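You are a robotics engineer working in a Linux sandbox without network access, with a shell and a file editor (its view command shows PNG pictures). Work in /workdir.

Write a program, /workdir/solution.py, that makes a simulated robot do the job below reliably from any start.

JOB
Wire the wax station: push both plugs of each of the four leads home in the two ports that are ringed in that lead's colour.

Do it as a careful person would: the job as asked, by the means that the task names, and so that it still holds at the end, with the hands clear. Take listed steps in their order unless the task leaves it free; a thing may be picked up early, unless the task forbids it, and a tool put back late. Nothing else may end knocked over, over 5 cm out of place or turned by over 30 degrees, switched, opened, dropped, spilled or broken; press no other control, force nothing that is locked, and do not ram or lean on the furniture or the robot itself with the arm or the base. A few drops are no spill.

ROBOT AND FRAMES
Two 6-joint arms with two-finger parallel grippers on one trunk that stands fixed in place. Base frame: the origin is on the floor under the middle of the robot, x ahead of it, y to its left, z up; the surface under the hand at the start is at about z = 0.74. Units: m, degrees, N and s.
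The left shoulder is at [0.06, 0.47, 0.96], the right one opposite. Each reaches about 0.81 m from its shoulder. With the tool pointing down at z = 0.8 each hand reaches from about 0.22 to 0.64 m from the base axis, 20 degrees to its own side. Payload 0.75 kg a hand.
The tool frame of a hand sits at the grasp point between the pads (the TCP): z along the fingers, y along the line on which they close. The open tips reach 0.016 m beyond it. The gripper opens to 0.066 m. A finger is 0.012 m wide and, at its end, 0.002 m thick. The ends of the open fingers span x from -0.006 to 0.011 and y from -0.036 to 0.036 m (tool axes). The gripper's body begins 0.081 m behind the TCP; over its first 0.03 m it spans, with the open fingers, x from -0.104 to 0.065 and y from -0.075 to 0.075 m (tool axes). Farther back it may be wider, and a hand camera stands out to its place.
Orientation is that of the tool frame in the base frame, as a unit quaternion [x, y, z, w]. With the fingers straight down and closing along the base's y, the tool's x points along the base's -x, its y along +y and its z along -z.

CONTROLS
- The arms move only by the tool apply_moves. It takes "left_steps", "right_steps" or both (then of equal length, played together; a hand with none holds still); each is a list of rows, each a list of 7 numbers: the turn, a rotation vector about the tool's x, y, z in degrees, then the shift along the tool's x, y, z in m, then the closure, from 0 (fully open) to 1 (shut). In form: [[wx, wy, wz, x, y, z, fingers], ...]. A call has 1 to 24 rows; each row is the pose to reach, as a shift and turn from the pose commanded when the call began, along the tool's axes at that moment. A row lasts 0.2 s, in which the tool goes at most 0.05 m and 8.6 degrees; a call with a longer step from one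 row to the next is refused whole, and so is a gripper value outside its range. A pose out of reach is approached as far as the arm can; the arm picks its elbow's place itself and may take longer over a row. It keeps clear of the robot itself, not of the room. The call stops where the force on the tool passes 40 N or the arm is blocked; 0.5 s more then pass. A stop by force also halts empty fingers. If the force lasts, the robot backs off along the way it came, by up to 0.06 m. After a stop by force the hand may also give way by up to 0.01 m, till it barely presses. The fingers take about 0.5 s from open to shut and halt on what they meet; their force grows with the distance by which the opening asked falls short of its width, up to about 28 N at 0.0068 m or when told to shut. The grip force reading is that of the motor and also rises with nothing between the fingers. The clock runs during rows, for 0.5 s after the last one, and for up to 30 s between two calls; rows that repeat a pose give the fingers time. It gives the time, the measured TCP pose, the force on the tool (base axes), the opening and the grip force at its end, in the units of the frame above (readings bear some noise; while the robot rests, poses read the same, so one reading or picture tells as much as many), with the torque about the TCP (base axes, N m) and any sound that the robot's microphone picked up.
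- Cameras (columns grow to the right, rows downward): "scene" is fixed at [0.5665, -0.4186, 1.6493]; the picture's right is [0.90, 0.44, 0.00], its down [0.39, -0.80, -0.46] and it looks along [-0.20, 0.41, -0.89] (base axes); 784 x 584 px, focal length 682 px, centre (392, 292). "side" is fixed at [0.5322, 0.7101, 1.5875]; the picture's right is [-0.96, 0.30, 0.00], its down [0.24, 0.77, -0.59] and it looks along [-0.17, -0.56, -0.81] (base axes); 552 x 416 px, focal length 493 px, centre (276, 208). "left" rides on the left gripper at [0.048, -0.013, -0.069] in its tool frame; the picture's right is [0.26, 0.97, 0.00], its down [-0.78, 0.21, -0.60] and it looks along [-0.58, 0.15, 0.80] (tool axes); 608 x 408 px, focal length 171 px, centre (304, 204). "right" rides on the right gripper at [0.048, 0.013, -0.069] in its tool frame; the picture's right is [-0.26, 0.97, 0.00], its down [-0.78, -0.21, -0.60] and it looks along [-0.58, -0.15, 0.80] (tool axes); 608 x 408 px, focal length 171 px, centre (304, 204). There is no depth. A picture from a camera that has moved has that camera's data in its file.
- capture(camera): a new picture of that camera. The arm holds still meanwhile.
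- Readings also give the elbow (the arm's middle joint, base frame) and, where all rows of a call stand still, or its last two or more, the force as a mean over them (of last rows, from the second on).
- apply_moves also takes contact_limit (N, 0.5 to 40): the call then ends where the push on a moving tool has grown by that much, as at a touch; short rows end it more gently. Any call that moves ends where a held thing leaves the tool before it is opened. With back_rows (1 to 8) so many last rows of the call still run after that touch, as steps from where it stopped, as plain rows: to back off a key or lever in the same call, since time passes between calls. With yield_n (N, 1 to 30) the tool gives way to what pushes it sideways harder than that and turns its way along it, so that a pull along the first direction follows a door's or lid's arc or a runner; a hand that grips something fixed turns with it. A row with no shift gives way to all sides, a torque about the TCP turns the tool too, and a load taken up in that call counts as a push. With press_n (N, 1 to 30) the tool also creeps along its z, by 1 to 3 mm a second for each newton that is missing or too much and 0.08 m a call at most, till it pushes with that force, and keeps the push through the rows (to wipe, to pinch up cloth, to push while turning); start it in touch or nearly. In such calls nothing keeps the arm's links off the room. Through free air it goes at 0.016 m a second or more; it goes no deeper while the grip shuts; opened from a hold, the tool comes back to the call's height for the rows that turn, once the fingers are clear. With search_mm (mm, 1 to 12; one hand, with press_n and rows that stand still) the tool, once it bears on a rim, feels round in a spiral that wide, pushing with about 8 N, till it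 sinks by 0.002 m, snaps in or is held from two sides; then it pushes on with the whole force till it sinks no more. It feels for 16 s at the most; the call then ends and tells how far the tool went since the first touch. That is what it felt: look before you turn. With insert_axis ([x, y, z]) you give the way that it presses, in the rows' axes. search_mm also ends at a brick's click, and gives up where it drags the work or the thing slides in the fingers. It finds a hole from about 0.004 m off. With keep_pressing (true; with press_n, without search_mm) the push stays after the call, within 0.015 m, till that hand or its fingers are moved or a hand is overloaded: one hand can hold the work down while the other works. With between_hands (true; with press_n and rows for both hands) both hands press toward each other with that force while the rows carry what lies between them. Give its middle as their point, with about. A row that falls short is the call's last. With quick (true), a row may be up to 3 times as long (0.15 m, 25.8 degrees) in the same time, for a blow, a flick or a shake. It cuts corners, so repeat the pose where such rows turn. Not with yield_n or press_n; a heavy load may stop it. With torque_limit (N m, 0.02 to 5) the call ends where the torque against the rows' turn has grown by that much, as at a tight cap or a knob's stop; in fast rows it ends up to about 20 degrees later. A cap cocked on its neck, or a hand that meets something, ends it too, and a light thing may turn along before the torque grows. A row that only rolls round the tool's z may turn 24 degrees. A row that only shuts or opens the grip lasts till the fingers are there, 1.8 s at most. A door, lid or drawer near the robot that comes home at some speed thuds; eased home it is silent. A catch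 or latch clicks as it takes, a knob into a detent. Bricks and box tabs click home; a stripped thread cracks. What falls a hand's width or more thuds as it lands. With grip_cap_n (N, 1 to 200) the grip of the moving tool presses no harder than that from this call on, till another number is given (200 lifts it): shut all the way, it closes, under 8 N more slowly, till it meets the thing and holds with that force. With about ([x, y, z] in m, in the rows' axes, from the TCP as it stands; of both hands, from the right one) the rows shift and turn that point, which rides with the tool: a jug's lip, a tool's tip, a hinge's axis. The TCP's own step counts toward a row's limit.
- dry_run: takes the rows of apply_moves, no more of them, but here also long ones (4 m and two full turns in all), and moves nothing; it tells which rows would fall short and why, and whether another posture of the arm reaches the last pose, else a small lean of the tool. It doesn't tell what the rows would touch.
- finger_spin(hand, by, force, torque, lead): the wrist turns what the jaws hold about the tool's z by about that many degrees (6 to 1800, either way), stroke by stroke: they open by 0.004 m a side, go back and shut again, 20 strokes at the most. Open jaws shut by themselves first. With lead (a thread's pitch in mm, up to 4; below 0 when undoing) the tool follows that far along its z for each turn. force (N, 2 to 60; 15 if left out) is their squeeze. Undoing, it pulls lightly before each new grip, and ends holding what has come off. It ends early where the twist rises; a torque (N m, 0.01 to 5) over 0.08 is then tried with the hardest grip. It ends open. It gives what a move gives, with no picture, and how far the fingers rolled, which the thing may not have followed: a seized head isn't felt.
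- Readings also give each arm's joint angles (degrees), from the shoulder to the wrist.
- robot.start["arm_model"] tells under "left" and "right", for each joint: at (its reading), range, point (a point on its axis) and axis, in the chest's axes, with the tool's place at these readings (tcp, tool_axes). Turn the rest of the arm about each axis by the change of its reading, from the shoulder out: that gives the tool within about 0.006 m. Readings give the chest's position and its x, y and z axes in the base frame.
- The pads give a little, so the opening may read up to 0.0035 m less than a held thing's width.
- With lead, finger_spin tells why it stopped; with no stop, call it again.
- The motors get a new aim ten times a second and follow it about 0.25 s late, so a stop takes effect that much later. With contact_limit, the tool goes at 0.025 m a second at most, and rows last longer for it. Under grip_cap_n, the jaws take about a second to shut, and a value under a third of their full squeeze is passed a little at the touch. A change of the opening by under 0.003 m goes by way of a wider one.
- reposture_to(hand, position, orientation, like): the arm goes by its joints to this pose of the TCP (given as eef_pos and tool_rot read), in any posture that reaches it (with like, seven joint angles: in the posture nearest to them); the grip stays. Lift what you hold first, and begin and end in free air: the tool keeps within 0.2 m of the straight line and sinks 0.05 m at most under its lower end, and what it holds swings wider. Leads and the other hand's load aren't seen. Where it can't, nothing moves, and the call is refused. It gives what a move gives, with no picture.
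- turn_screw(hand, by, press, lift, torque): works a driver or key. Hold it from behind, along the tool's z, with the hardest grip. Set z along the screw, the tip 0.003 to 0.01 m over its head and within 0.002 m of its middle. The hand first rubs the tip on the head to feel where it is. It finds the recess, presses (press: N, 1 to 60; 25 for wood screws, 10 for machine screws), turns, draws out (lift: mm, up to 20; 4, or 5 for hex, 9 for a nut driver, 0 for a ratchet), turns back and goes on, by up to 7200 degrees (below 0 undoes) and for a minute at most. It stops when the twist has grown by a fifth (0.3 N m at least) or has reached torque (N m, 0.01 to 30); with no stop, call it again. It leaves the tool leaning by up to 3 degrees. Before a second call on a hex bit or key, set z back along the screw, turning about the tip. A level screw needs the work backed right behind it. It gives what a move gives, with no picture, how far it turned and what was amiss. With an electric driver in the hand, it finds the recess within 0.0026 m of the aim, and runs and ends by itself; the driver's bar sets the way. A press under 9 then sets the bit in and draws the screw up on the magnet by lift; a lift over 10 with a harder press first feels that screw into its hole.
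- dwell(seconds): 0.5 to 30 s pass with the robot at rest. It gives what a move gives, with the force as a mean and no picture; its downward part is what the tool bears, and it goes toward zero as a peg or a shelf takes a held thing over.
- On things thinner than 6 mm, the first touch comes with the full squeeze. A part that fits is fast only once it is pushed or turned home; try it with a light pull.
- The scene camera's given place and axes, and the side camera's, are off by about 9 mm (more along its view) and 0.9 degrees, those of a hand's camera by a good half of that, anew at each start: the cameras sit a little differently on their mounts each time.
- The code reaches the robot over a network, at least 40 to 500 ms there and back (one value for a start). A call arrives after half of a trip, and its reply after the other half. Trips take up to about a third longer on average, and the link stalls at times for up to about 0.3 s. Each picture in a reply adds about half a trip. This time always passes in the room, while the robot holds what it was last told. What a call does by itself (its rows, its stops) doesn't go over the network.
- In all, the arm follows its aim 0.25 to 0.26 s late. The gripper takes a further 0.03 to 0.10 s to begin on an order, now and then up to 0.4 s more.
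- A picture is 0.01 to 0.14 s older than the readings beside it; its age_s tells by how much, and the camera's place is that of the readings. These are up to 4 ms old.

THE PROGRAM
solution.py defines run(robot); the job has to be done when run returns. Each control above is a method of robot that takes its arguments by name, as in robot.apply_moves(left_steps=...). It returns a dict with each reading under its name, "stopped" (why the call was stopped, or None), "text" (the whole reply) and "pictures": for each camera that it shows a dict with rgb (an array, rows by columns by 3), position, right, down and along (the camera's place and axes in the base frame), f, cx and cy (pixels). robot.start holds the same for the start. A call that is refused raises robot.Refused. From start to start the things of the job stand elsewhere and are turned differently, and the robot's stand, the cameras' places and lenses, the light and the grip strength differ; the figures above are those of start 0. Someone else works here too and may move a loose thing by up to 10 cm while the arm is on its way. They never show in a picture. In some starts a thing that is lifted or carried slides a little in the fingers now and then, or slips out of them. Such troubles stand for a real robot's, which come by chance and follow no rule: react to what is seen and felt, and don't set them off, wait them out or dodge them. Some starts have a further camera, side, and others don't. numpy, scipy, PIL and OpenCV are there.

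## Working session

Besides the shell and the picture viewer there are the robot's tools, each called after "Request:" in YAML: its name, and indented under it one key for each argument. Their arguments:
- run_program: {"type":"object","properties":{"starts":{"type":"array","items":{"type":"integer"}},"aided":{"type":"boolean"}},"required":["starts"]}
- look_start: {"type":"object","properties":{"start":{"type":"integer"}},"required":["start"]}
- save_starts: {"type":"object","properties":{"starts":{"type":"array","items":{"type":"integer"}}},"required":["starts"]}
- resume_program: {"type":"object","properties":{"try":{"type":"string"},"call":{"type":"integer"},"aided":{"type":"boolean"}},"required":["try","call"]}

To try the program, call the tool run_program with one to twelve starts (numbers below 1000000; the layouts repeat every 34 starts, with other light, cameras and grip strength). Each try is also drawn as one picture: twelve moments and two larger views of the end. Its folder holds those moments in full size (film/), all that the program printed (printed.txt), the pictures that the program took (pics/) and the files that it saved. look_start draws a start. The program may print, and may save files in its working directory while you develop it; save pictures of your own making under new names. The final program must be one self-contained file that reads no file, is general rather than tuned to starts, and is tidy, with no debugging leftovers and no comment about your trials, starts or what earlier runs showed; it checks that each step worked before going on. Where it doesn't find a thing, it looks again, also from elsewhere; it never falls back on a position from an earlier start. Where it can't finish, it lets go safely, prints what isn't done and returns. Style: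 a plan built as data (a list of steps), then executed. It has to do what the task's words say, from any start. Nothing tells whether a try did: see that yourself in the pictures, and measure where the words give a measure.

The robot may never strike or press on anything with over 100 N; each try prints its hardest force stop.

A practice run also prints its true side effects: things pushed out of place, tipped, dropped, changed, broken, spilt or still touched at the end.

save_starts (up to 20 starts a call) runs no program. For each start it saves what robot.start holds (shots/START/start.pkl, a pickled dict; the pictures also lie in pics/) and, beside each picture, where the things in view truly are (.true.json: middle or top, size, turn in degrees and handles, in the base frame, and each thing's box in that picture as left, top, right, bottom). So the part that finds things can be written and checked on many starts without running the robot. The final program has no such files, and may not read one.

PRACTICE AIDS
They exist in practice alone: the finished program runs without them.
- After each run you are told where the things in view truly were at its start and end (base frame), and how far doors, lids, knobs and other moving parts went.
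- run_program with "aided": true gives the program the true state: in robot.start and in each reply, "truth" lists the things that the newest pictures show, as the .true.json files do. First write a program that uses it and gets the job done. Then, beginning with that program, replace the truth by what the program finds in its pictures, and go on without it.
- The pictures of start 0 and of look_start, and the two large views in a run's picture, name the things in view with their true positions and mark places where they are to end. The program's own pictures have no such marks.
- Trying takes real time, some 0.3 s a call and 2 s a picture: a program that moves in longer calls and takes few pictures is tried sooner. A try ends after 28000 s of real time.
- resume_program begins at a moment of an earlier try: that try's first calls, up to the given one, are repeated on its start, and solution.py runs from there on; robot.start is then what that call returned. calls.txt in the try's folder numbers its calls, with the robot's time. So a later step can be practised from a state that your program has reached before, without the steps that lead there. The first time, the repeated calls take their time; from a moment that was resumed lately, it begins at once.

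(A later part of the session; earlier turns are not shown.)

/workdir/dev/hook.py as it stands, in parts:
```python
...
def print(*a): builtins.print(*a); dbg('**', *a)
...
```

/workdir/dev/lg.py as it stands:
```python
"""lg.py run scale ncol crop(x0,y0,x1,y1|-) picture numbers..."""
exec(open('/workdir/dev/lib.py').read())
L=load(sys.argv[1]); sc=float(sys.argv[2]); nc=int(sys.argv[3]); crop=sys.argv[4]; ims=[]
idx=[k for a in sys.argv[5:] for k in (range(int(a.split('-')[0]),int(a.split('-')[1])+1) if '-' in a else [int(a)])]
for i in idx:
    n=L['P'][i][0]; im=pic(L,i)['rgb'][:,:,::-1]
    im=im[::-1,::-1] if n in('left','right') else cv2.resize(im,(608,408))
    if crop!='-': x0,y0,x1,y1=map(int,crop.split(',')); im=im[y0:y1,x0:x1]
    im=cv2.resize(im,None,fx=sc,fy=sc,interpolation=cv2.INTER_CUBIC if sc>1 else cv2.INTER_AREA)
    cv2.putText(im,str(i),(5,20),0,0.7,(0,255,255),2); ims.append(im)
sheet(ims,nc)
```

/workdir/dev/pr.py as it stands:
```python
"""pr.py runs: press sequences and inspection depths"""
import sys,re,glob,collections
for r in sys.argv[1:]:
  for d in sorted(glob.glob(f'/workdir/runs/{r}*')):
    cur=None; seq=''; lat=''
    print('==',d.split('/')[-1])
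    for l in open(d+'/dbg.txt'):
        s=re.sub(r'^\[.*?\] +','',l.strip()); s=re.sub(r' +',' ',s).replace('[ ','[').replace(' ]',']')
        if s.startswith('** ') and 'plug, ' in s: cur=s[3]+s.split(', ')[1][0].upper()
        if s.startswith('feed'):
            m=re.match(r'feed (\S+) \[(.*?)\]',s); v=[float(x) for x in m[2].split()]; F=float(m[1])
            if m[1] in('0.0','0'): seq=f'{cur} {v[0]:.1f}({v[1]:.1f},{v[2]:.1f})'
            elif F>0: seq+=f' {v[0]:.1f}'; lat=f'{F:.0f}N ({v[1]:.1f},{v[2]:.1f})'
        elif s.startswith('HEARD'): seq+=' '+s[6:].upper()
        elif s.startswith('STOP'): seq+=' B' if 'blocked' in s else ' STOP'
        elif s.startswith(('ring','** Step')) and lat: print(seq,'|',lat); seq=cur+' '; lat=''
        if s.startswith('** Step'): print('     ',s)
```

```bash
cd /workdir && python3 dev/lg.py 016_start21 1 2 - 46 48 49 50 55 72 && cp dev/a.png dev/b.png && python3 dev/lg.py 016_start13 1 2 - 38 40 41 42 44 45
```

```text
(no output)
```

View /workdir/dev/b.png

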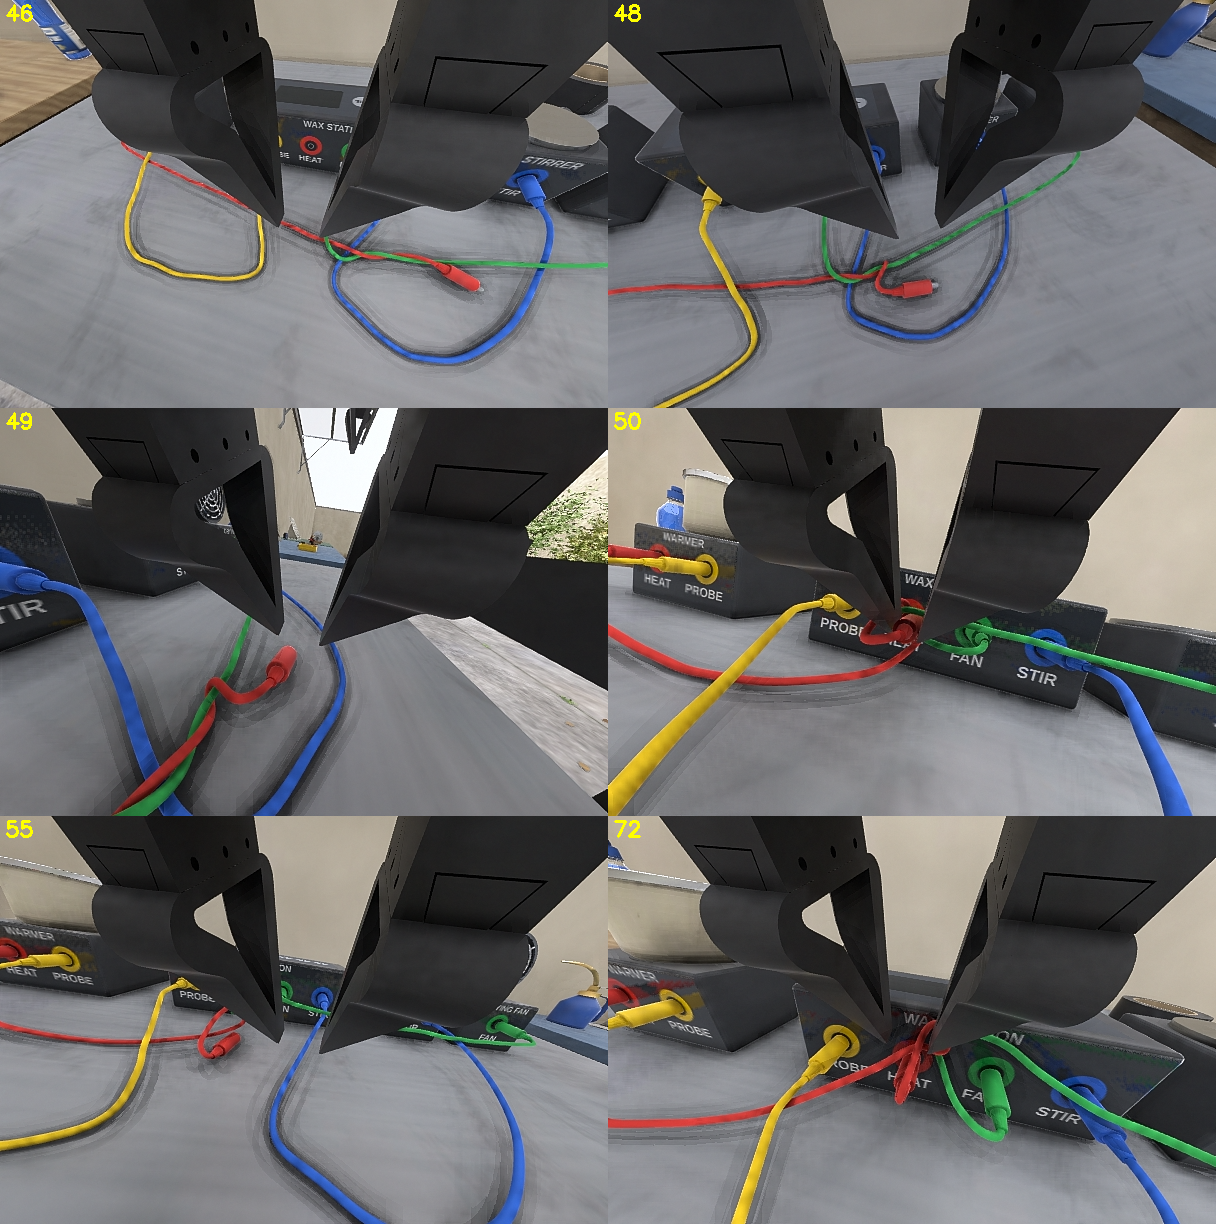

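View /workdir/dev/a.png

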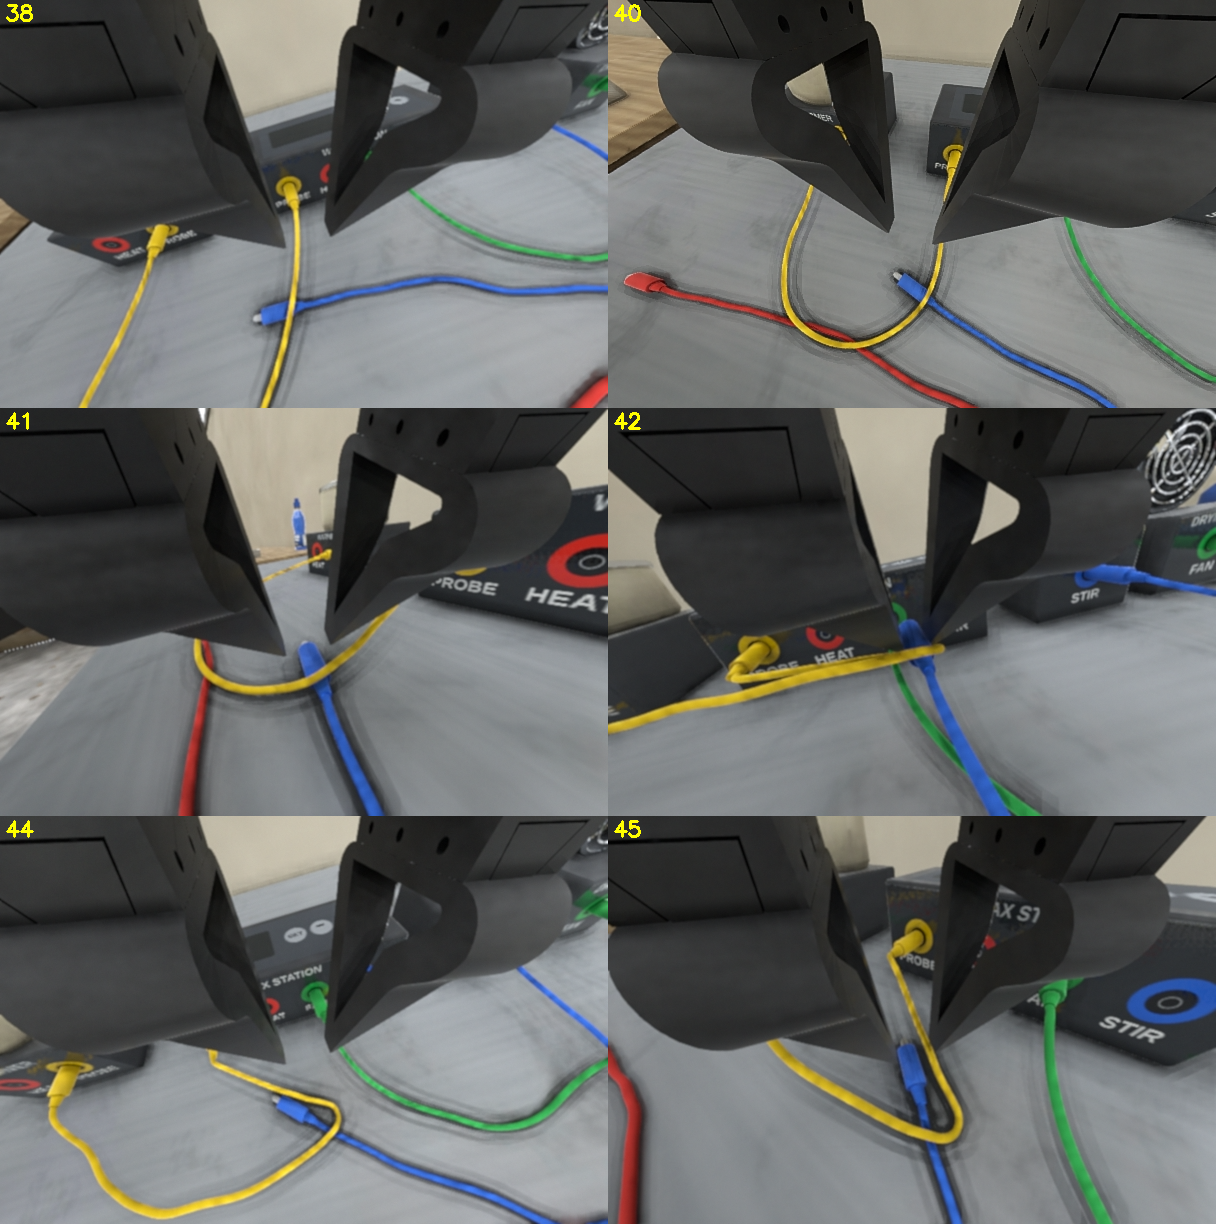

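```bash
cd /workdir && cat dev/lib.py && cat > dev/ends.py <<'E'
"""ends.py batch: last film frames side by side"""
import sys,glob,cv2,numpy as np
ims=[]
for d in sorted(glob.glob(f'/workdir/runs/{sys.argv[1]}_*'),key=lambda s:int(s.split('start')[-1])):
    f=sorted(glob.glob(d+'/film/*.png'))[-1]; im=cv2.imread(f); h,w=im.shape[:2]
    im=cv2.resize(im,(400,int(400*h/w)),interpolation=cv2.INTER_AREA); im=cv2.copyMakeBorder(im,0,max(0,310-im.shape[0]),0,0,0)[:310]
    cv2.putText(im,d.split('start')[-1],(5,20),0,0.7,(0,255,255),2); ims.append(im)
while len(ims)%4: ims.append(0*ims[0])
cv2.imwrite('/workdir/dev/a.png',np.vstack([np.hstack(ims[i:i+4]) for i in range(0,len(ims),4)]))
E
python3 dev/ends.py 016
```

```text
import sys,glob,pickle,types,os
import numpy as np, cv2
np.set_printoptions(precision=4,suppress=True,linewidth=200)
exec(''.join(open(f).read() for f in sorted(glob.glob('/workdir/src/*.py'))))
def rundir(r): return sorted(glob.glob(f'/workdir/runs/{r}*'))[0]
def load(r):
    L=pickle.load(open(rundir(r)+'/log.pkl','rb')); P=[None]; last=L['start']
    for name,kw,e in L['log']:
        if 'left_eef_pos' in e: last=e
        for c,p in e['pictures'].items(): P.append((c,p,last))
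    L['P']=P; return L
def pic(L,i):
    c,p,last=L['P'][i]; return dict(p,rgb=cv2.imdecode(p['rgb'],1))
def mkview(L,i,errors=None):
    c,p,last=L['P'][i]; s=1 if c=='left' else -1
    arm=Arm(types.SimpleNamespace(start=last),s); arm.errors=(errors or L['extra']['errors'])[s]
    v=View(arm,pic(L,i)); arm.joints=v.joints; return v
def sheet(ims,nc,out='/workdir/dev/a.png'):
    ims=list(ims)
    while len(ims)%nc: ims.append(ims[0]*0)
    cv2.imwrite(out,np.vstack([np.hstack(ims[i:i+nc]) for i in range(0,len(ims),nc)]))
def track(L):
    """commanded and measured joints after each move"""
    st=L['start']; cmd={}; out=[]
    def meas(e,h): return np.array(e[h+'_eef_pos']),Rotation.from_quat(e[h+'_tool_rot']).as_matrix()
    for h in ('left','right'): cmd[h]=meas(st,h)
    for i,(name,kw,e) in enumerate(L['log'],1):
        for h,s in (('left',1),('right',-1)):
            if name=='apply_moves' and h+'_steps' in kw:
                r=np.array(kw[h+'_steps'][-1]); p,R=cmd[h]; cmd[h]=(p+R@r[3:6],R@rot(r[:3]*DEG))
                out.append(dict(i=i,s=s,aim=inverse(s,*cmd[h]),q=inverse(s,*meas(e,h)),F=np.array(e[h+'_force']),T=np.array(e[h+'_torque']),n=len(kw[h+'_steps'])))
    return out
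def jac(s,q):
    p,R=forward(s,q); P,Rs=forward(s,q+1e-6*np.eye(6)); return np.r_[(P-p).T,Rotation.from_matrix(Rs@R.T).as_rotvec().T]/1e-6
def overlay(v,c,F,half=45,sc=4,label='',draw=True):
    m=np.round(v.project(c)).astype(int); im=(v.rgb[:,:,::-1]*255).astype(np.uint8); im=cv2.copyMakeBorder(im,half,half,half,half,0)
    m=np.clip(m,0,[607,407]); im=cv2.resize(im[m[1]:m[1]+2*half,m[0]:m[0]+2*half],None,fx=sc,fy=sc,interpolation=cv2.INTER_CUBIC)
    for S in (PLUG_BODY,PLUG_BOOT) if draw else ():
        uv=v.project(c+S@F.T); h=cv2.convexHull(np.float32((uv-m+half+0.5)*sc-0.5))
        cv2.polylines(im,[np.int32(h*16)],True,(255,0,255),1,cv2.LINE_AA,4)
    im=im[::-1,::-1].copy(); cv2.putText(im,label,(5,20),0,0.6,(0,255,255),2); return im
```

View /workdir/dev/a.png

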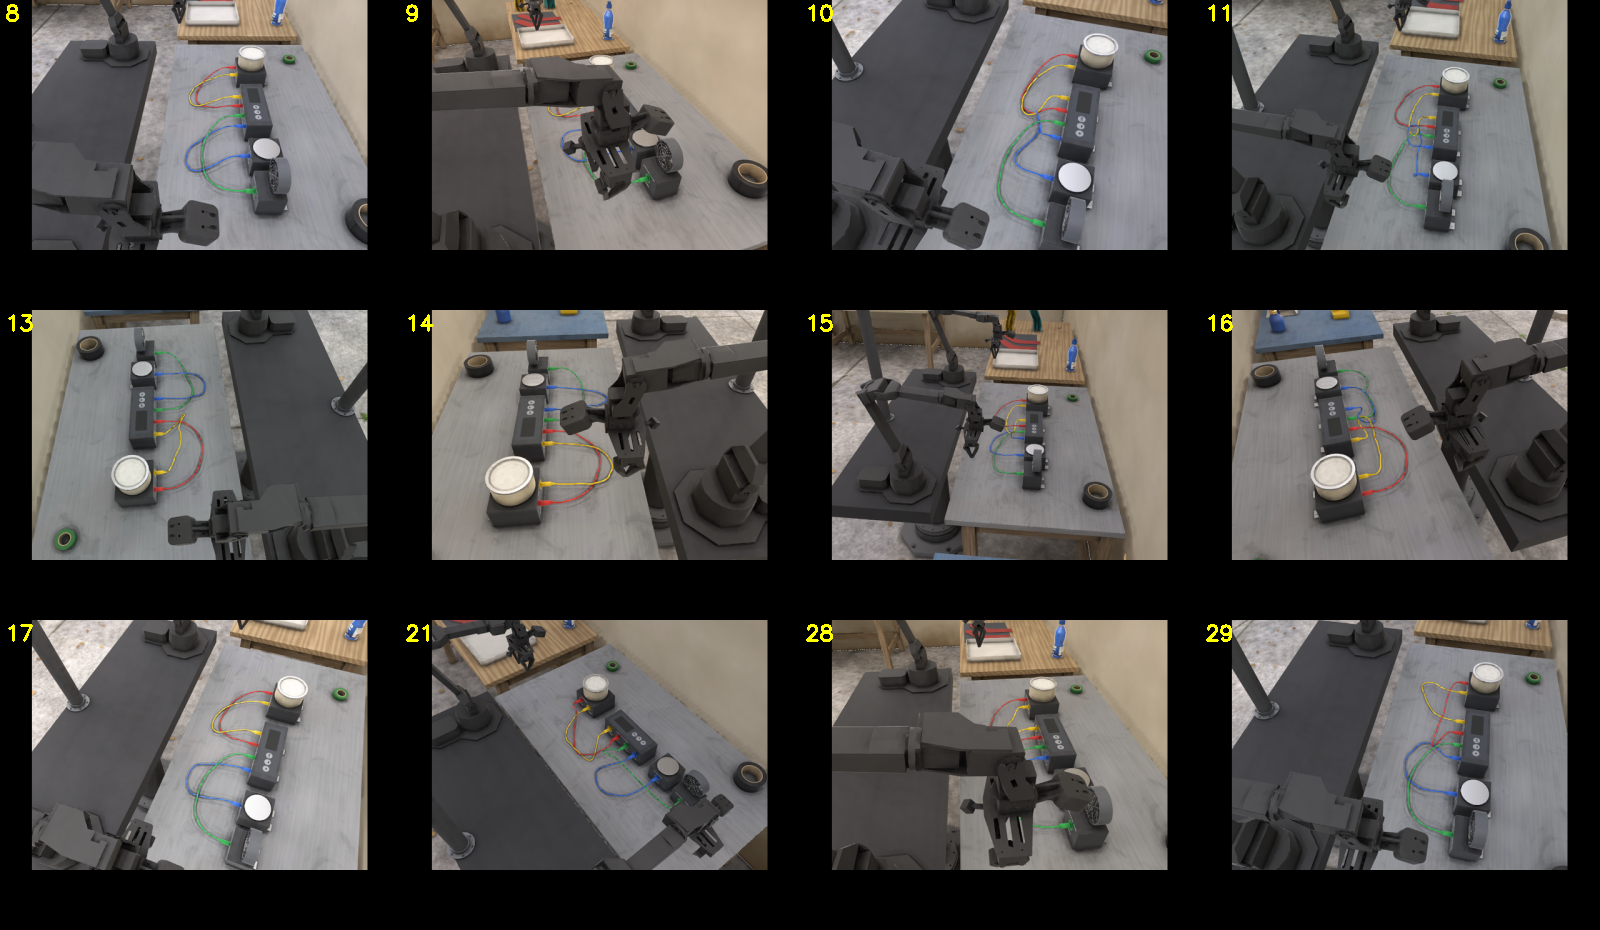

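```bash
cd /workdir && python3 -c "
import cv2
im=cv2.imread('runs/016_start13/film/09_458s.png'); print(im.shape); h,w=im.shape[:2]
cv2.imwrite('dev/a.png',cv2.resize(im[0:int(h*0.7),int(w*0.25):int(w*0.75)],None,fx=3,fy=3,interpolation=cv2.INTER_CUBIC))"; cat dev/mock.py; python3 dev/pr.py 016 | cut -c1-250 | head -150
```

```text
(400, 640, 3)
exec(open('/workdir/dev/lib.py').read())
import json,time,io,contextlib
YS=np.array([.354,.294,.138,.082,.026,-.03,-.166,-.296]); COL='red yellow yellow red green blue blue green'.split()
class Fake:
    class Refused(Exception): pass
    def __init__(s,start):
        s.start=start; s.t=0; s.calls=0; s.pose={h:(np.array(start[h+'_eef_pos']),Rotation.from_quat(start[h+'_tool_rot']).as_matrix()) for h in ('left','right')}; s.gap=dict(left=.066,right=.066); s.minclear=1; s.job=None; s.minarm=1; s.snap=0
    def apply_moves(s,contact_limit=None,**kw):
        (k,rows),=kw.items(); h=k.split('_')[0]; p,R=s.pose[h]; rows=np.array(rows); assert len(rows)<=24
        st=np.diff(np.r_[np.zeros((1,7)),rows],axis=0); assert norm(st[:,3:6]).max()<=0.05,norm(st[:,3:6]).max()
        Q=rot(np.r_[np.zeros((1,3)),rows[:,:3]]*DEG); assert Rotation.from_matrix(transposed(Q[:-1])@Q[1:]).magnitude().max()<8.6*DEG
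        P=p+rows[:,3:6]@R.T; A=R@Q[1:]; s.pose[h]=P[-1],A[-1]; s.gap[h]=max((1-rows[-1,6])*.066,0.0115); s.t+=0.2*len(rows)+0.8; s.calls+=1
        o='left' if h=='right' else 'right'; H=posed(hand_points(s.gap[h]),P,A); s.minarm=min(s.minarm,norm(H[:,::5,None]-posed(hand_points(.03),*s.pose[o])[::5]).min())
        if s.job.row.ports and len(rows)>9: s.minclear=min(s.minclear,s.job.table.clearance(H).min())
        r=dict(stopped=None)
        for g in s.pose: r[g+'_eef_pos']=s.pose[g][0]; r[g+'_tool_rot']=Rotation.from_matrix(s.pose[g][1]).as_quat(); r[g+'_finger_gap']=s.gap[g]
        return r
class MJob(Job):
    def look(s,arm): s.robot.t+=0.5
    def calibrate(s):
        s.row.ports=s.P; s.row.calibrate=lambda:None; s.table.plugs=list(s.T)
    def look_down(s,target,distance):
        s.table.study=lambda v:None; Job.look_down(s,target,distance)
        s.table.plugs=[p for p in s.table.plugs if norm(p.centre-target)>0.15]+[p for p in s.T if norm(p.centre-target)<=0.15]
        for p in s.T:
            if norm(p.centre-target)<=0.15: p.fresh=True
    def hover(s,m):
        s.go(m.arm,*tool_pose(m.plug,m.grip.hold,m.grip.roll,HOVER),gap=m.grip.gap); s.table.plugs=[p for p in s.table.plugs if p is not m.plug]; s.T=[p for p in s.T if p is not m.plug]; s.log.append(f"{m.plug.colour[0]}{m.arm.name[0].upper()}{'' if m.roll is not None else '*'}{round(m.grip.roll/DEG) or ''}/{'' if m.roll is None else round(m.roll/DEG)}")
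    def lay_down(s,m): Job.lay_down(s,m); s.T.append(s.table.plugs[-1]); s.log.append(str(np.round(s.T[-1].centre[:2],2))+str(round(heading(s.T[-1].axes[:,0])/DEG)))
    def tow(s,m):
        a=m.tail.centre; Job.tow(s,m); m.tail.axes=frame_along(a-m.tail.centre); s.log.append('tow'+str(np.round(m.arm.pose()[0],2))+str(np.round(m.tail.centre[:2]-a[:2],2)))
    def draw_out(s,m): m.port.state='empty'; s.log.append('OUT')
    def find_held(s,m,v): return None
    def find_port(s,p,v,pl): return replace(p)
    def press(s,m,port):
        m.arm.advance(*tool_pose(port.plug(-0.001),m.arm.hold,m.roll),port.axis); s.robot.t+=12; return True
    def inspect(s,port,just_left=None):
        if not just_left: m=s.port_move(port); s.go(m.arm,*tool_pose(m.plug,m.grip.hold,m.roll,HOVER),gap=OPEN_GAP)
        port.state='home'
JOINT_PLAY[:]=0
for n in map(int,sys.argv[1:]):
    rng=np.random.default_rng(n); st=pickle.load(open(f'/workdir/shots/{n%34}/start.pkl','rb')); T=json.load(open(f'/workdir/shots/{n%34}/pics/000_scene.true.json'))['things']
    R=Fake(st); J=MJob(R); R.job=J; J.T=[]; J.log=[]
    for t in T:
        if 'plug' in t['name']:
            col=t['name'].split()[0]; c=np.array(t['centre']); ks=[np.array(k) for u in T if u['name']==col+' lead' for k in u['corners']]
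            if not ks: continue
            a=unit((c-min(ks,key=lambda k:norm(k-c)))*[1,1,0]); J.T.append(Plug(col,c,frame_along(a)))
    fx=max(rng.uniform(.47,.57),max(p.centre[0] for p in J.T)+0.012); ys=(YS+rng.uniform(-.12,.12))*rng.choice([1,-1])
    J.P=sorted([Port(c,np.array([fx,y,.7855])) for c,y in zip(COL,ys)],key=lambda p:-p.position[1])
    t0=time.process_time(); out=io.StringIO()
    with contextlib.redirect_stdout(out):
        for k in range(MOST_PLANS):
            plan=J.next_plan()
            if not plan: break
            J.execute(plan)
        for a in J.arms.values(): J.execute([(J.park,a)])
    print(n,'home',sum(p.state=='home' for p in J.P),'left',len(J.T),'fx %.2f t %.0f calls %d cpu %.1f clear %.4f arms %.2f'%(fx,R.t,R.calls,time.process_time()-t0,R.minclear,R.minarm),' '.join(J.log),*[l for l in out.getvalue().split('\n') if 'fail' in l][:4])
    for p in J.T:
        print('   left',p.colour,p.centre,round(heading(p.axes[:,0])/DEG),'ports',ys.round(2))
        for g in GRIPS:
            poses=[tool_pose(p,g.hold,g.roll,h) for h in (0,HOVER)]; room=min(J.table.clearance(posed(hand_points(g.gap),*q)) for q in poses)
            m=[min(joint_margin(a.solve(*q)) for q in poses)/DEG for a in J.arms.values()]
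            if room>-0.003: print('     ',g.hold.centre,g.hold.axes[:,0],round(g.roll/DEG),'room %.4f'%room,np.round(m))
== 016_start10
YL -13.4(-0.6,-0.2) -11.7 -10.5 -8.5 -5.9 -4.2 -2.3 SNAP -0.0 0.6 | 28N (-0.1,1.7)
YL -13.4(-0.5,-0.4) -11.9 -10.4 -6.8 -5.2 -3.0 1.9 7.8 | 28N (0.2,5.4)
      ** Step 'inspect' failed: a yellow plug is loose.
YL  -4.7 -4.5 -4.3 -4.1 SNAP -1.8 -1.4 | 20N (0.3,0.9)
RR -9.3(0.0,0.5) -7.4 -6.9 -5.3 -3.8 -2.9 B -2.5 B SNAP 0.9 B 1.6 | 28N (-1.0,1.5)
RL -8.9(-0.1,0.1) -7.7 -7.1 -5.8 -4.6 -1.5 SNAP -0.0 0.3 | 24N (-0.3,1.7)
BL -9.5(-0.5,0.2) -8.8 -7.7 -5.6 -3.8 SNAP 0.1 0.5 | 20N (0.8,1.5)
BR -9.7(0.9,0.0) -8.1 -7.3 -5.6 -4.3 -3.1 -0.4 SNAP 1.4 1.6 | 28N (1.4,2.3)
GL -9.5(-0.5,0.2) -7.6 -5.8 -3.7 -2.5 -1.8 SNAP 1.7 2.4 | 24N (1.1,1.4)
GR -9.9(-0.8,-0.4) -8.4 -8.2 -6.3 -4.1 -3.3 -2.6 -2.1 -0.0 7.7 | 36N (2.9,6.7)
      ** Step 'inspect' failed: a green plug is loose.
GR  -3.7 -3.5 -2.8 SNAP -1.5 -0.1 | 16N (1.1,1.0)
== 016_start11
BL -9.0(0.0,0.5) -7.4 -6.5 -5.0 -2.4 SNAP -0.7 -0.6 | 20N (0.5,-0.1)
BR -9.6(0.2,-0.3) -8.5 -7.0 -5.6 -4.4 -3.3 SNAP -0.1 0.6 | 24N (0.7,2.1)
RL -9.7(-0.6,0.6) -8.8 -7.9 -6.6 -4.8 -4.3 SNAP -1.5 -0.3 | 24N (-0.3,1.4)
RL -9.8(0.3,-0.2) -8.8 -8.2 -6.9 -5.3 SNAP -1.4 -1.3 | 20N (1.0,2.5)
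YL -13.3(-0.5,-0.6) -11.5 -10.9 -8.2 -5.8 -3.7 SNAP -0.7 -0.5 | 24N (-0.0,1.2)
YL -12.7(-0.3,-0.0) -11.8 -11.3 -9.3 -7.9 -5.8 SNAP -1.4 -0.8 | 24N (0.2,0.8)
GR -9.0(-0.4,1.2) -6.5 -4.9 -4.2 -3.8 -3.0 -0.5 SNAP 1.1 1.5 | 28N (1.3,2.9)
GL -10.2(-0.3,-0.4) -9.2 -8.0 -7.2 -6.5 -4.1 SNAP -1.3 -1.1 | 24N (0.9,2.5)
== 016_start13
YL -13.8(0.3,-0.2) -13.3 -11.7 -10.7 -6.8 -3.6 SNAP -1.0 -0.9 | 24N (1.2,0.8)
GL -9.9(-0.0,-0.1) -8.5 -7.9 -6.4 -4.9 SNAP -0.9 -0.8 | 20N (1.2,-0.7)
GR -9.5(-0.4,0.0) -9.0 -8.0 -6.3 -4.4 -2.5 SNAP -0.0 0.2 | 24N (-0.6,1.7)
YL -14.1(-1.2,-0.2) -12.3 -10.4 -7.3 -5.3 SNAP -1.5 -1.3 | 20N (1.0,0.4)
BR -9.7(-0.7,0.1) -8.8 -8.2 -7.1 -6.3 -4.2 SNAP -1.2 -1.1 | 24N (-1.1,0.5)
      ** Step 'seat' failed: the right arm stopped in row 5 (right hand): the arm was blocked; the commanded pose is now the measured one.
      ** Step 'inspect' failed: a blue port is empty.
      ** Step 'review' failed: the right arm stopped in row 13 (right hand): the arm was blocked; the commanded pose is now the measured one.
      ** Step 'search' failed: the right arm stopped in row 3 (right hand): the force on the tool passed its limit at 56 N (the readings are from after the stop); the commanded pose is now the measured one.
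      ** Step 'search' failed: the right arm stopped in row 3 (right hand): the force on the tool passed its limit at 48 N (the readings are from after the stop); the commanded pose is now the measured one.
BR -10.1(-0.6,-0.6) -9.5 -8.4 -7.0 -5.8 SNAP -1.5 -1.1 | 20N (-1.1,1.7)
RR -9.4(-0.3,-0.7) -8.3 -7.2 -5.8 -4.8 SNAP -0.1 0.2 | 20N (-1.1,-0.6)
RL -8.7(0.3,0.2) -7.7 -7.4 -6.6 -5.7 SNAP -2.8 -1.6 | 20N (0.9,0.7)
      ** Step 'inspect' failed: a yellow plug is loose.
RL  -2.0 -2.0 -1.2 -0.2 0.0 0.1 0.1 0.2 0.3 | 36N (1.1,0.5)
      ** Step 'inspect' failed: a yellow plug is loose.
YL  -3.6 -3.5 -3.5 -1.9 -0.7 -0.5 B -0.4 B -0.4 B -0.4 | 36N (-0.1,1.0)
== 016_start14
BR -9.3(0.2,0.0) -8.9 -7.6 -6.5 -5.1 -3.5 SNAP -0.2 0.5 | 24N (0.2,0.6)
BL -9.0(0.3,-0.5) -7.3 -6.9 -6.4 -4.5 -1.3 SNAP 0.3 B 0.6 | 24N (0.9,0.5)
RL -9.4(-0.6,1.1) -8.9 -7.7 -6.7 -5.1 -4.7 SNAP -2.0 -0.6 | 24N (-1.0,2.3)
RL -9.8(-0.1,0.9) -9.0 -8.4 -7.2 -6.4 -5.1 SNAP -1.3 -1.2 | 24N (-0.9,1.6)
YL -13.4(-0.4,0.2) -12.6 -10.4 -9.6 -6.4 -4.7 SNAP -1.6 -0.2 | 24N (-0.9,2.0)
YL -11.2(-0.0,1.7) -10.7 -10.0 -7.3 -5.9 -4.6 -3.6 SNAP -0.8 -0.4 | 28N (-0.6,2.5)
GL -9.1(0.0,0.1) -8.1 -6.8 -6.0 -4.7 SNAP -1.4 -0.0 | 20N (-0.4,0.4)
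GR -9.4(0.7,-0.1) -8.9 -8.4 -7.4 -6.6 -4.5 -2.2 SNAP 0.2 0.3 | 28N (0.3,0.6)
      ** Step 'inspect' failed: a blue plug is loose.
GR  -1.3 -1.3 -1.4 -1.4 -1.5 B -1.1 B -0.6 B 0.6 B 0.7 | 36N (0.1,0.8)
== 016_start15
BR -10.5(-1.1,0.4) -9.1 -7.9 -6.4 -5.4 SNAP -2.1 -0.9 | 20N (-2.3,2.3)
YL -14.0(-0.6,-1.5) -12.8 -10.4 -6.9 -3.2 SNAP -0.6 -0.5 | 20N (0.7,1.1)
YL -12.9(0.3,0.6) -11.3 -8.6 -7.0 -6.0 SNAP -2.0 -1.0 | 20N (0.8,1.4)
BL -10.2(-0.6,-0.5) -8.4 -6.9 -6.2 -2.6 SNAP -0.1 4.1 | 20N (1.0,0.6)
GR -9.1(-1.1,-0.0) -8.7 -6.9 -6.2 -4.6 SNAP -1.4 -0.2 | 20N (-1.6,0.9)
GR -8.7(-0.4,0.1) -7.3 -5.8 -4.8 SNAP -0.2 0.3 | 16N (-1.4,-0.3)
RR -8.9(-0.7,-0.5) -7.5 -6.4 -4.5 -2.2 SNAP -0.1 0.1 | 20N (-2.3,-0.7)
RL -9.6(0.3,0.2) -9.1 -8.1 -7.6 -6.7 -4.8 SNAP -0.6 -0.3 | 24N (0.6,1.8)
      ** Step 'inspect' failed: a yellow plug is loose.
RL  -0.4 -0.3 -0.2 -0.1 -0.0 0.1 0.3 B 0.9 B 6.2 | 36N (0.5,2.2)
== 016_start16
YL -13.9(-0.7,-0.3) -13.8 -13.6 -13.5 | 12N (-1.8,-0.4)
YL -14.2(0.0,-0.7) -13.8 -13.4 -13.0 -7.4 -4.8 SNAP -0.9 -0.5 | 24N (0.3,1.8)
YL -14.1(0.6,-0.4) -12.4 -10.5 -7.5 -5.3 SNAP -2.3 -1.2 | 20N (0.3,2.0)
GR -9.5(-0.2,-0.3) -7.6 -7.5 -6.1 -4.7 SNAP -1.0 -0.7 | 20N (-0.7,2.6)
GL -9.3(1.0,0.1) -8.1 -7.5 -6.8 -6.0 -4.9 SNAP -0.9 -0.7 | 24N (0.8,1.2)
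BR -9.9(-0.0,-0.4) -8.7 -7.5 -6.4 -3.9 SNAP -0.8 -0.1 | 20N (-1.6,1.7)
BL -9.6(0.3,-0.4) -9.3 -8.2 -7.3 -4.1 SNAP -2.0 -1.9 | 20N (1.2,1.5)
RL -9.4(0.7,-0.2) -7.5 -7.3 -6.3 -5.3 SNAP -1.5 -0.8 | 20N (0.5,0.0)
RL -9.2(-0.3,-0.4) -7.4 -6.5 -5.9 -5.1 -4.2 SNAP -0.5 -0.3 | 24N (0.5,0.9)
== 016_start17
BR -9.3(0.3,0.6) -8.1 -7.4 -6.0 -4.5 -3.7 SNAP 0.1 0.3 | 24N (-0.2,0.7)
BR -9.7(0.8,0.5) -9.3 -8.1 -6.0 -4.9 -2.8 SNAP -0.6 -0.5 | 24N (-0.2,1.6)
YL -13.0(0.1,-0.7) -11.0 -9.1 -5.3 -3.4 -0.7 SNAP 1.8 1.8 | 24N (0.9,1.1)
YL -12.6(-0.4,0.5) -11.1 -9.7 -6.7 -4.1 -2.1 SNAP 0.7 1.0 | 24N (0.4,2.0)
RR -9.5(0.1,-0.4) -9.1 -8.3 -7.2 -5.1 -2.4 B SNAP -0.4 B -0.3 | 24N (-0.3,0.8)
RL -8.7(0.2,0.0) -7.1 -6.9 -6.1 -4.3 -1.2 SNAP 0.9 1.8 | 24N (0.8,1.2)
GL -10.0(-0.7,0.5) -8.2 -6.4 -4.3 -3.0 SNAP 1.1 1.4 | 20N (1.4,0.3)
GR -9.6(0.0,-0.2) -9.0 -8.1 -7.1 -5.2 -4.0 -3.4 SNAP -0.5 0.2 | 28N (0.1,3.2)
      ** Step 'inspect' failed: a blue plug is loose.
GR  -1.6 -1.4 -1.3 -1.0 -1.0 -0.8 B -1.2 B -1.0 B -0.7 | 36N (0.8,0.7)
== 016_start21
YL -13.6(-0.5,-0.2) -12.0 -10.0 -7.5 -5.8 -2.7 SNAP -0.7 -0.6 | 24N (0.3,0.7)
YL -13.5(0.8,-0.3) -11.9 -10.1 -7.4 -5.3 SNAP -1.0 -0.6 | 20N (0.9,1.2)
BR -11.0(-0.7,-0.7) -10.7 -9.3 -8.7 -7.9 SNAP -3.9 -3.3 | 20N (-1.2,1.7)
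BL -9.1(0.3,0.3) -7.7 -6.5 -5.3 -4.5 -1.1 B SNAP 0.5 B 0.6 | 24N (0.9,0.5)
GL -9.0(0.5,-0.1) -7.9 -6.9 -5.8 -5.2 SNAP -0.9 -0.1 | 20N (0.7,1.0)
GR -11.9(0.3,0.8) -11.7 -11.6 -11.5 | 12N (0.2,1.0)
GR -11.7(-0.4,0.7) -11.7 -11.6 -11.5 | 12N (-0.6,0.8)
GR -10.0(1.7,4.0) -9.5 -8.0 -7.6 -7.3 -4.9 SNAP -3.2 -3.2 | 24N (1.1,4.0)
RL -9.4(0.2,0.0) -8.3 -7.6 -6.5 -5.4 -4.6 SNAP -1.0 -0.1 | 24N (0.1,1.9)
RL -11.4(-0.4,0.5) -10.8 -10.3 -10.1 -9.2 -8.7 B -8.4 -8.2 B -8.3 | 32N (1.0,-0.9)
RL -10.8(-0.6,0.3) -10.5 -9.8 -9.3 -8.5 -7.6 B -9.1 | 24N (0.5,0.8)
RL -10.8(0.1,0.6) -9.8 -9.7 -9.3 -8.1 -7.8 B -9.1 | 24N (0.9,1.2)
RL -10.7(-0.4,-1.9) -10.1 -10.1 -10.0 | 12N (-0.4,-1.7)
RL -12.6(0.7,1.1) -10.4 -9.4 -8.5 -8.4 -8.1 B -9.1 -6.8 -8.3 -8.3 | 36N (1.3,1.8)
      ** Step 'inspect' failed: a red plug is loose.
      ** Step 'grasp' failed: the fingers did not close on the plug alone.
      ** Step 'hover' failed: a red port is empty.
      ** Step 'grasp' failed: the fingers did not close on the plug alone.
      ** Step 'grasp' failed: the fingers did not close on the plug alone.
RL -9.6(-0.8,-0.1) -8.8 -8.6 -8.0 -7.7 -7.1 -5.0 B -5.4 B -4.9 B -4.6 | 36N (-1.0,3.2)
      ** Step 'inspect' failed: a red plug is loose.
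RL  -1.4 -1.4 -1.3 -1.3 -1.1 -1.0 B -1.0 B -0.3 B -0.1 | 36N (-0.2,0.2)
      ** Step 'inspect' failed: a red plug is loose.
RL -10.9(0.4,0.2) -10.5 -9.0 -7.5 -6.3 SNAP -2.6 -2.3 | 20N (0.6,2.6)
      ** Step 'inspect' failed: the left arm stopped in row 5 (left hand): the force on the tool passed its limit at 40 N (the readings are from after the stop); the commanded pose is now the measured one.
      ** Step 'inspect' failed: a red plug is loose.
      ** Step 'inspect' failed: a red port is empty.
      ** Step 'inspect' failed: a green plug is loose.
      ** Step 'inspect' failed: a blue plug is loose.
      ** Step 'inspect' failed: a green port is empty.
RL  STOP POP, POP -0.8 -0.7 -0.7 -0.7 -0.6 -0.6 -0.6 -0.0 0.3 | 36N (-0.8,0.4)
BR  -1.0 -0.6 -0.3 -0.3 -0.1 0.2 0.5 0.9 1.9 | 36N (-0.0,0.7)
      ** Step 'grasp' failed: the fingers did not close on the plug alone.
GL -9.7(0.4,0.4) -9.0 -7.5 -6.2 -4.7 SNAP -1.0 -0.8 | 20N (0.6,1.0)
GR -11.1(0.5,1.7) -9.7 -8.3 -7.9 -6.9 SNAP -2.8 -2.6 | 20N (0.7,2.6)
RL -9.0(0.6,0.7) -7.9 -7.4 -6.3 -5.6 -4.8 SNAP -0.8 -0.6 | 24N (0.2,1.7)
RL -9.3(0.4,0.4) -8.5 -7.2 -5.7 -4.3 SNAP -0.4 -0.3 | 20N (0.2,0.7)
      ** Step 'inspect' failed: a green plug is loose.
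RL  -1.3 -1.2 -1.3 -0.4 -0.1 0.1 B 0.0 B -0.1 B -0.0 | 36N (0.5,-0.0)
      ** Step 'inspect' failed: a green plug is loose.
GL  -3.0 -2.4 -1.7 -0.5 -0.3 -0.2 -0.1 0.1 0.2 | 36N (0.1,1.0)
== 016_start28
YL -13.1(0.0,-0.4) -11.4 -10.1 -6.1 -3.9 SNAP -0.8 0.1 | 20N (1.0,1.0)
YL -13.1(0.7,-1.2) -11.2 -10.3 -6.7 -4.9 SNAP 0.3 0.5 | 20N (0.6,0.5)
RL -9.9(0.9,-0.2) -9.0 -8.5 -7.1 -5.5 -4.2 SNAP -0.3 0.4 | 24N (0.9,1.1)
RL -9.6(1.0,-0.1) -8.8 -8.0 -7.0 -5.9 -4.9 SNAP -1.6 -0.7 | 24N (0.7,2.6)
BR -9.6(-1.2,0.1) -8.7 -7.8 -7.2 -6.4 -5.6 SNAP -2.8 -1.5 | 24N (-0.5,0.5)
      ** Step 'seat' failed: the plug slipped out.
      ** Step 'grasp' failed: the fingers did not close on the plug alone.
BL -9.6(-0.3,-1.0) -6.3 -6.2 -5.6 -4.8 -3.9 B -0.9 B SNAP 0.7 B 0.7 | 28N (1.2,0.4)
GL -9.3(0.8,-0.4) -7.3 -6.3 -5.3 -3.8 SNAP 0.4 0.7 | 20N (1.0,0.4)
GR -10.8(-0.1,0.6) -10.5 -10.4 -9.7 | 12N (0.1,0.8)
GR -10.3(-0.1,0.4) -9.4 -9.2 -8.6 -7.2 -6.7 SNAP -3.5 -2.3 | 24N (0.4,0.6)
      ** Step 'inspect' failed: a red plug is loose.
GR  -2.4 -2.3 -2.0 -1.5 -1.1 -0.9 B -1.2 B -1.1 B -1.1 | 36N (0.8,0.7)
      ** Step 'inspect' failed: a yellow plug is loose.
RL  -1.7 -1.5 -0.3 -0.2 0.0 0.0 0.1 0.2 1.9 | 36N (0.5,0.6)
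== 016_start29
YL -13.3(-1.0,-0.6) -11.6 -9.7 -7.0 -5.3 -3.1 SNAP -0.1 0.2 | 24N (-1.1,1.1)
YL -13.2(-0.6,0.2) -11.5 -10.4 -7.3 -5.5 SNAP -1.6 -0.6 | 20N (-0.6,2.1)
RL -9.3(-1.1,0.1) -8.5 -7.7 -5.5 -4.3 SNAP -0.3 -0.1 | 20N (-0.7,-0.1)
RL -8.8(0.7,-0.1) -8.3 -8.2 -6.8 -5.3 -4.3 SNAP -1.1 0.0 | 24N (-1.1,1.6)
BR -9.1(0.7,-0.3) -9.1 -7.8 -6.9 -4.8 SNAP 0.0 0.4 | 20N (0.1,0.1)
BL -9.5(-0.5,0.6) -8.4 -7.6 -6.7 -4.9 -1.8 B SNAP -0.3 B -0.3 | 24N (-0.6,0.8)
GL -8.5(0.1,0.2) -7.5 -5.8 -4.0 -3.0 SNAP 0.6 0.8 | 20N (-0.3,1.0)
GR -8.8(-0.9,0.3) -7.7 -6.8 -5.1 -4.0 -3.1 -0.7 SNAP 1.2 1.3 | 28N (0.0,1.0)
```

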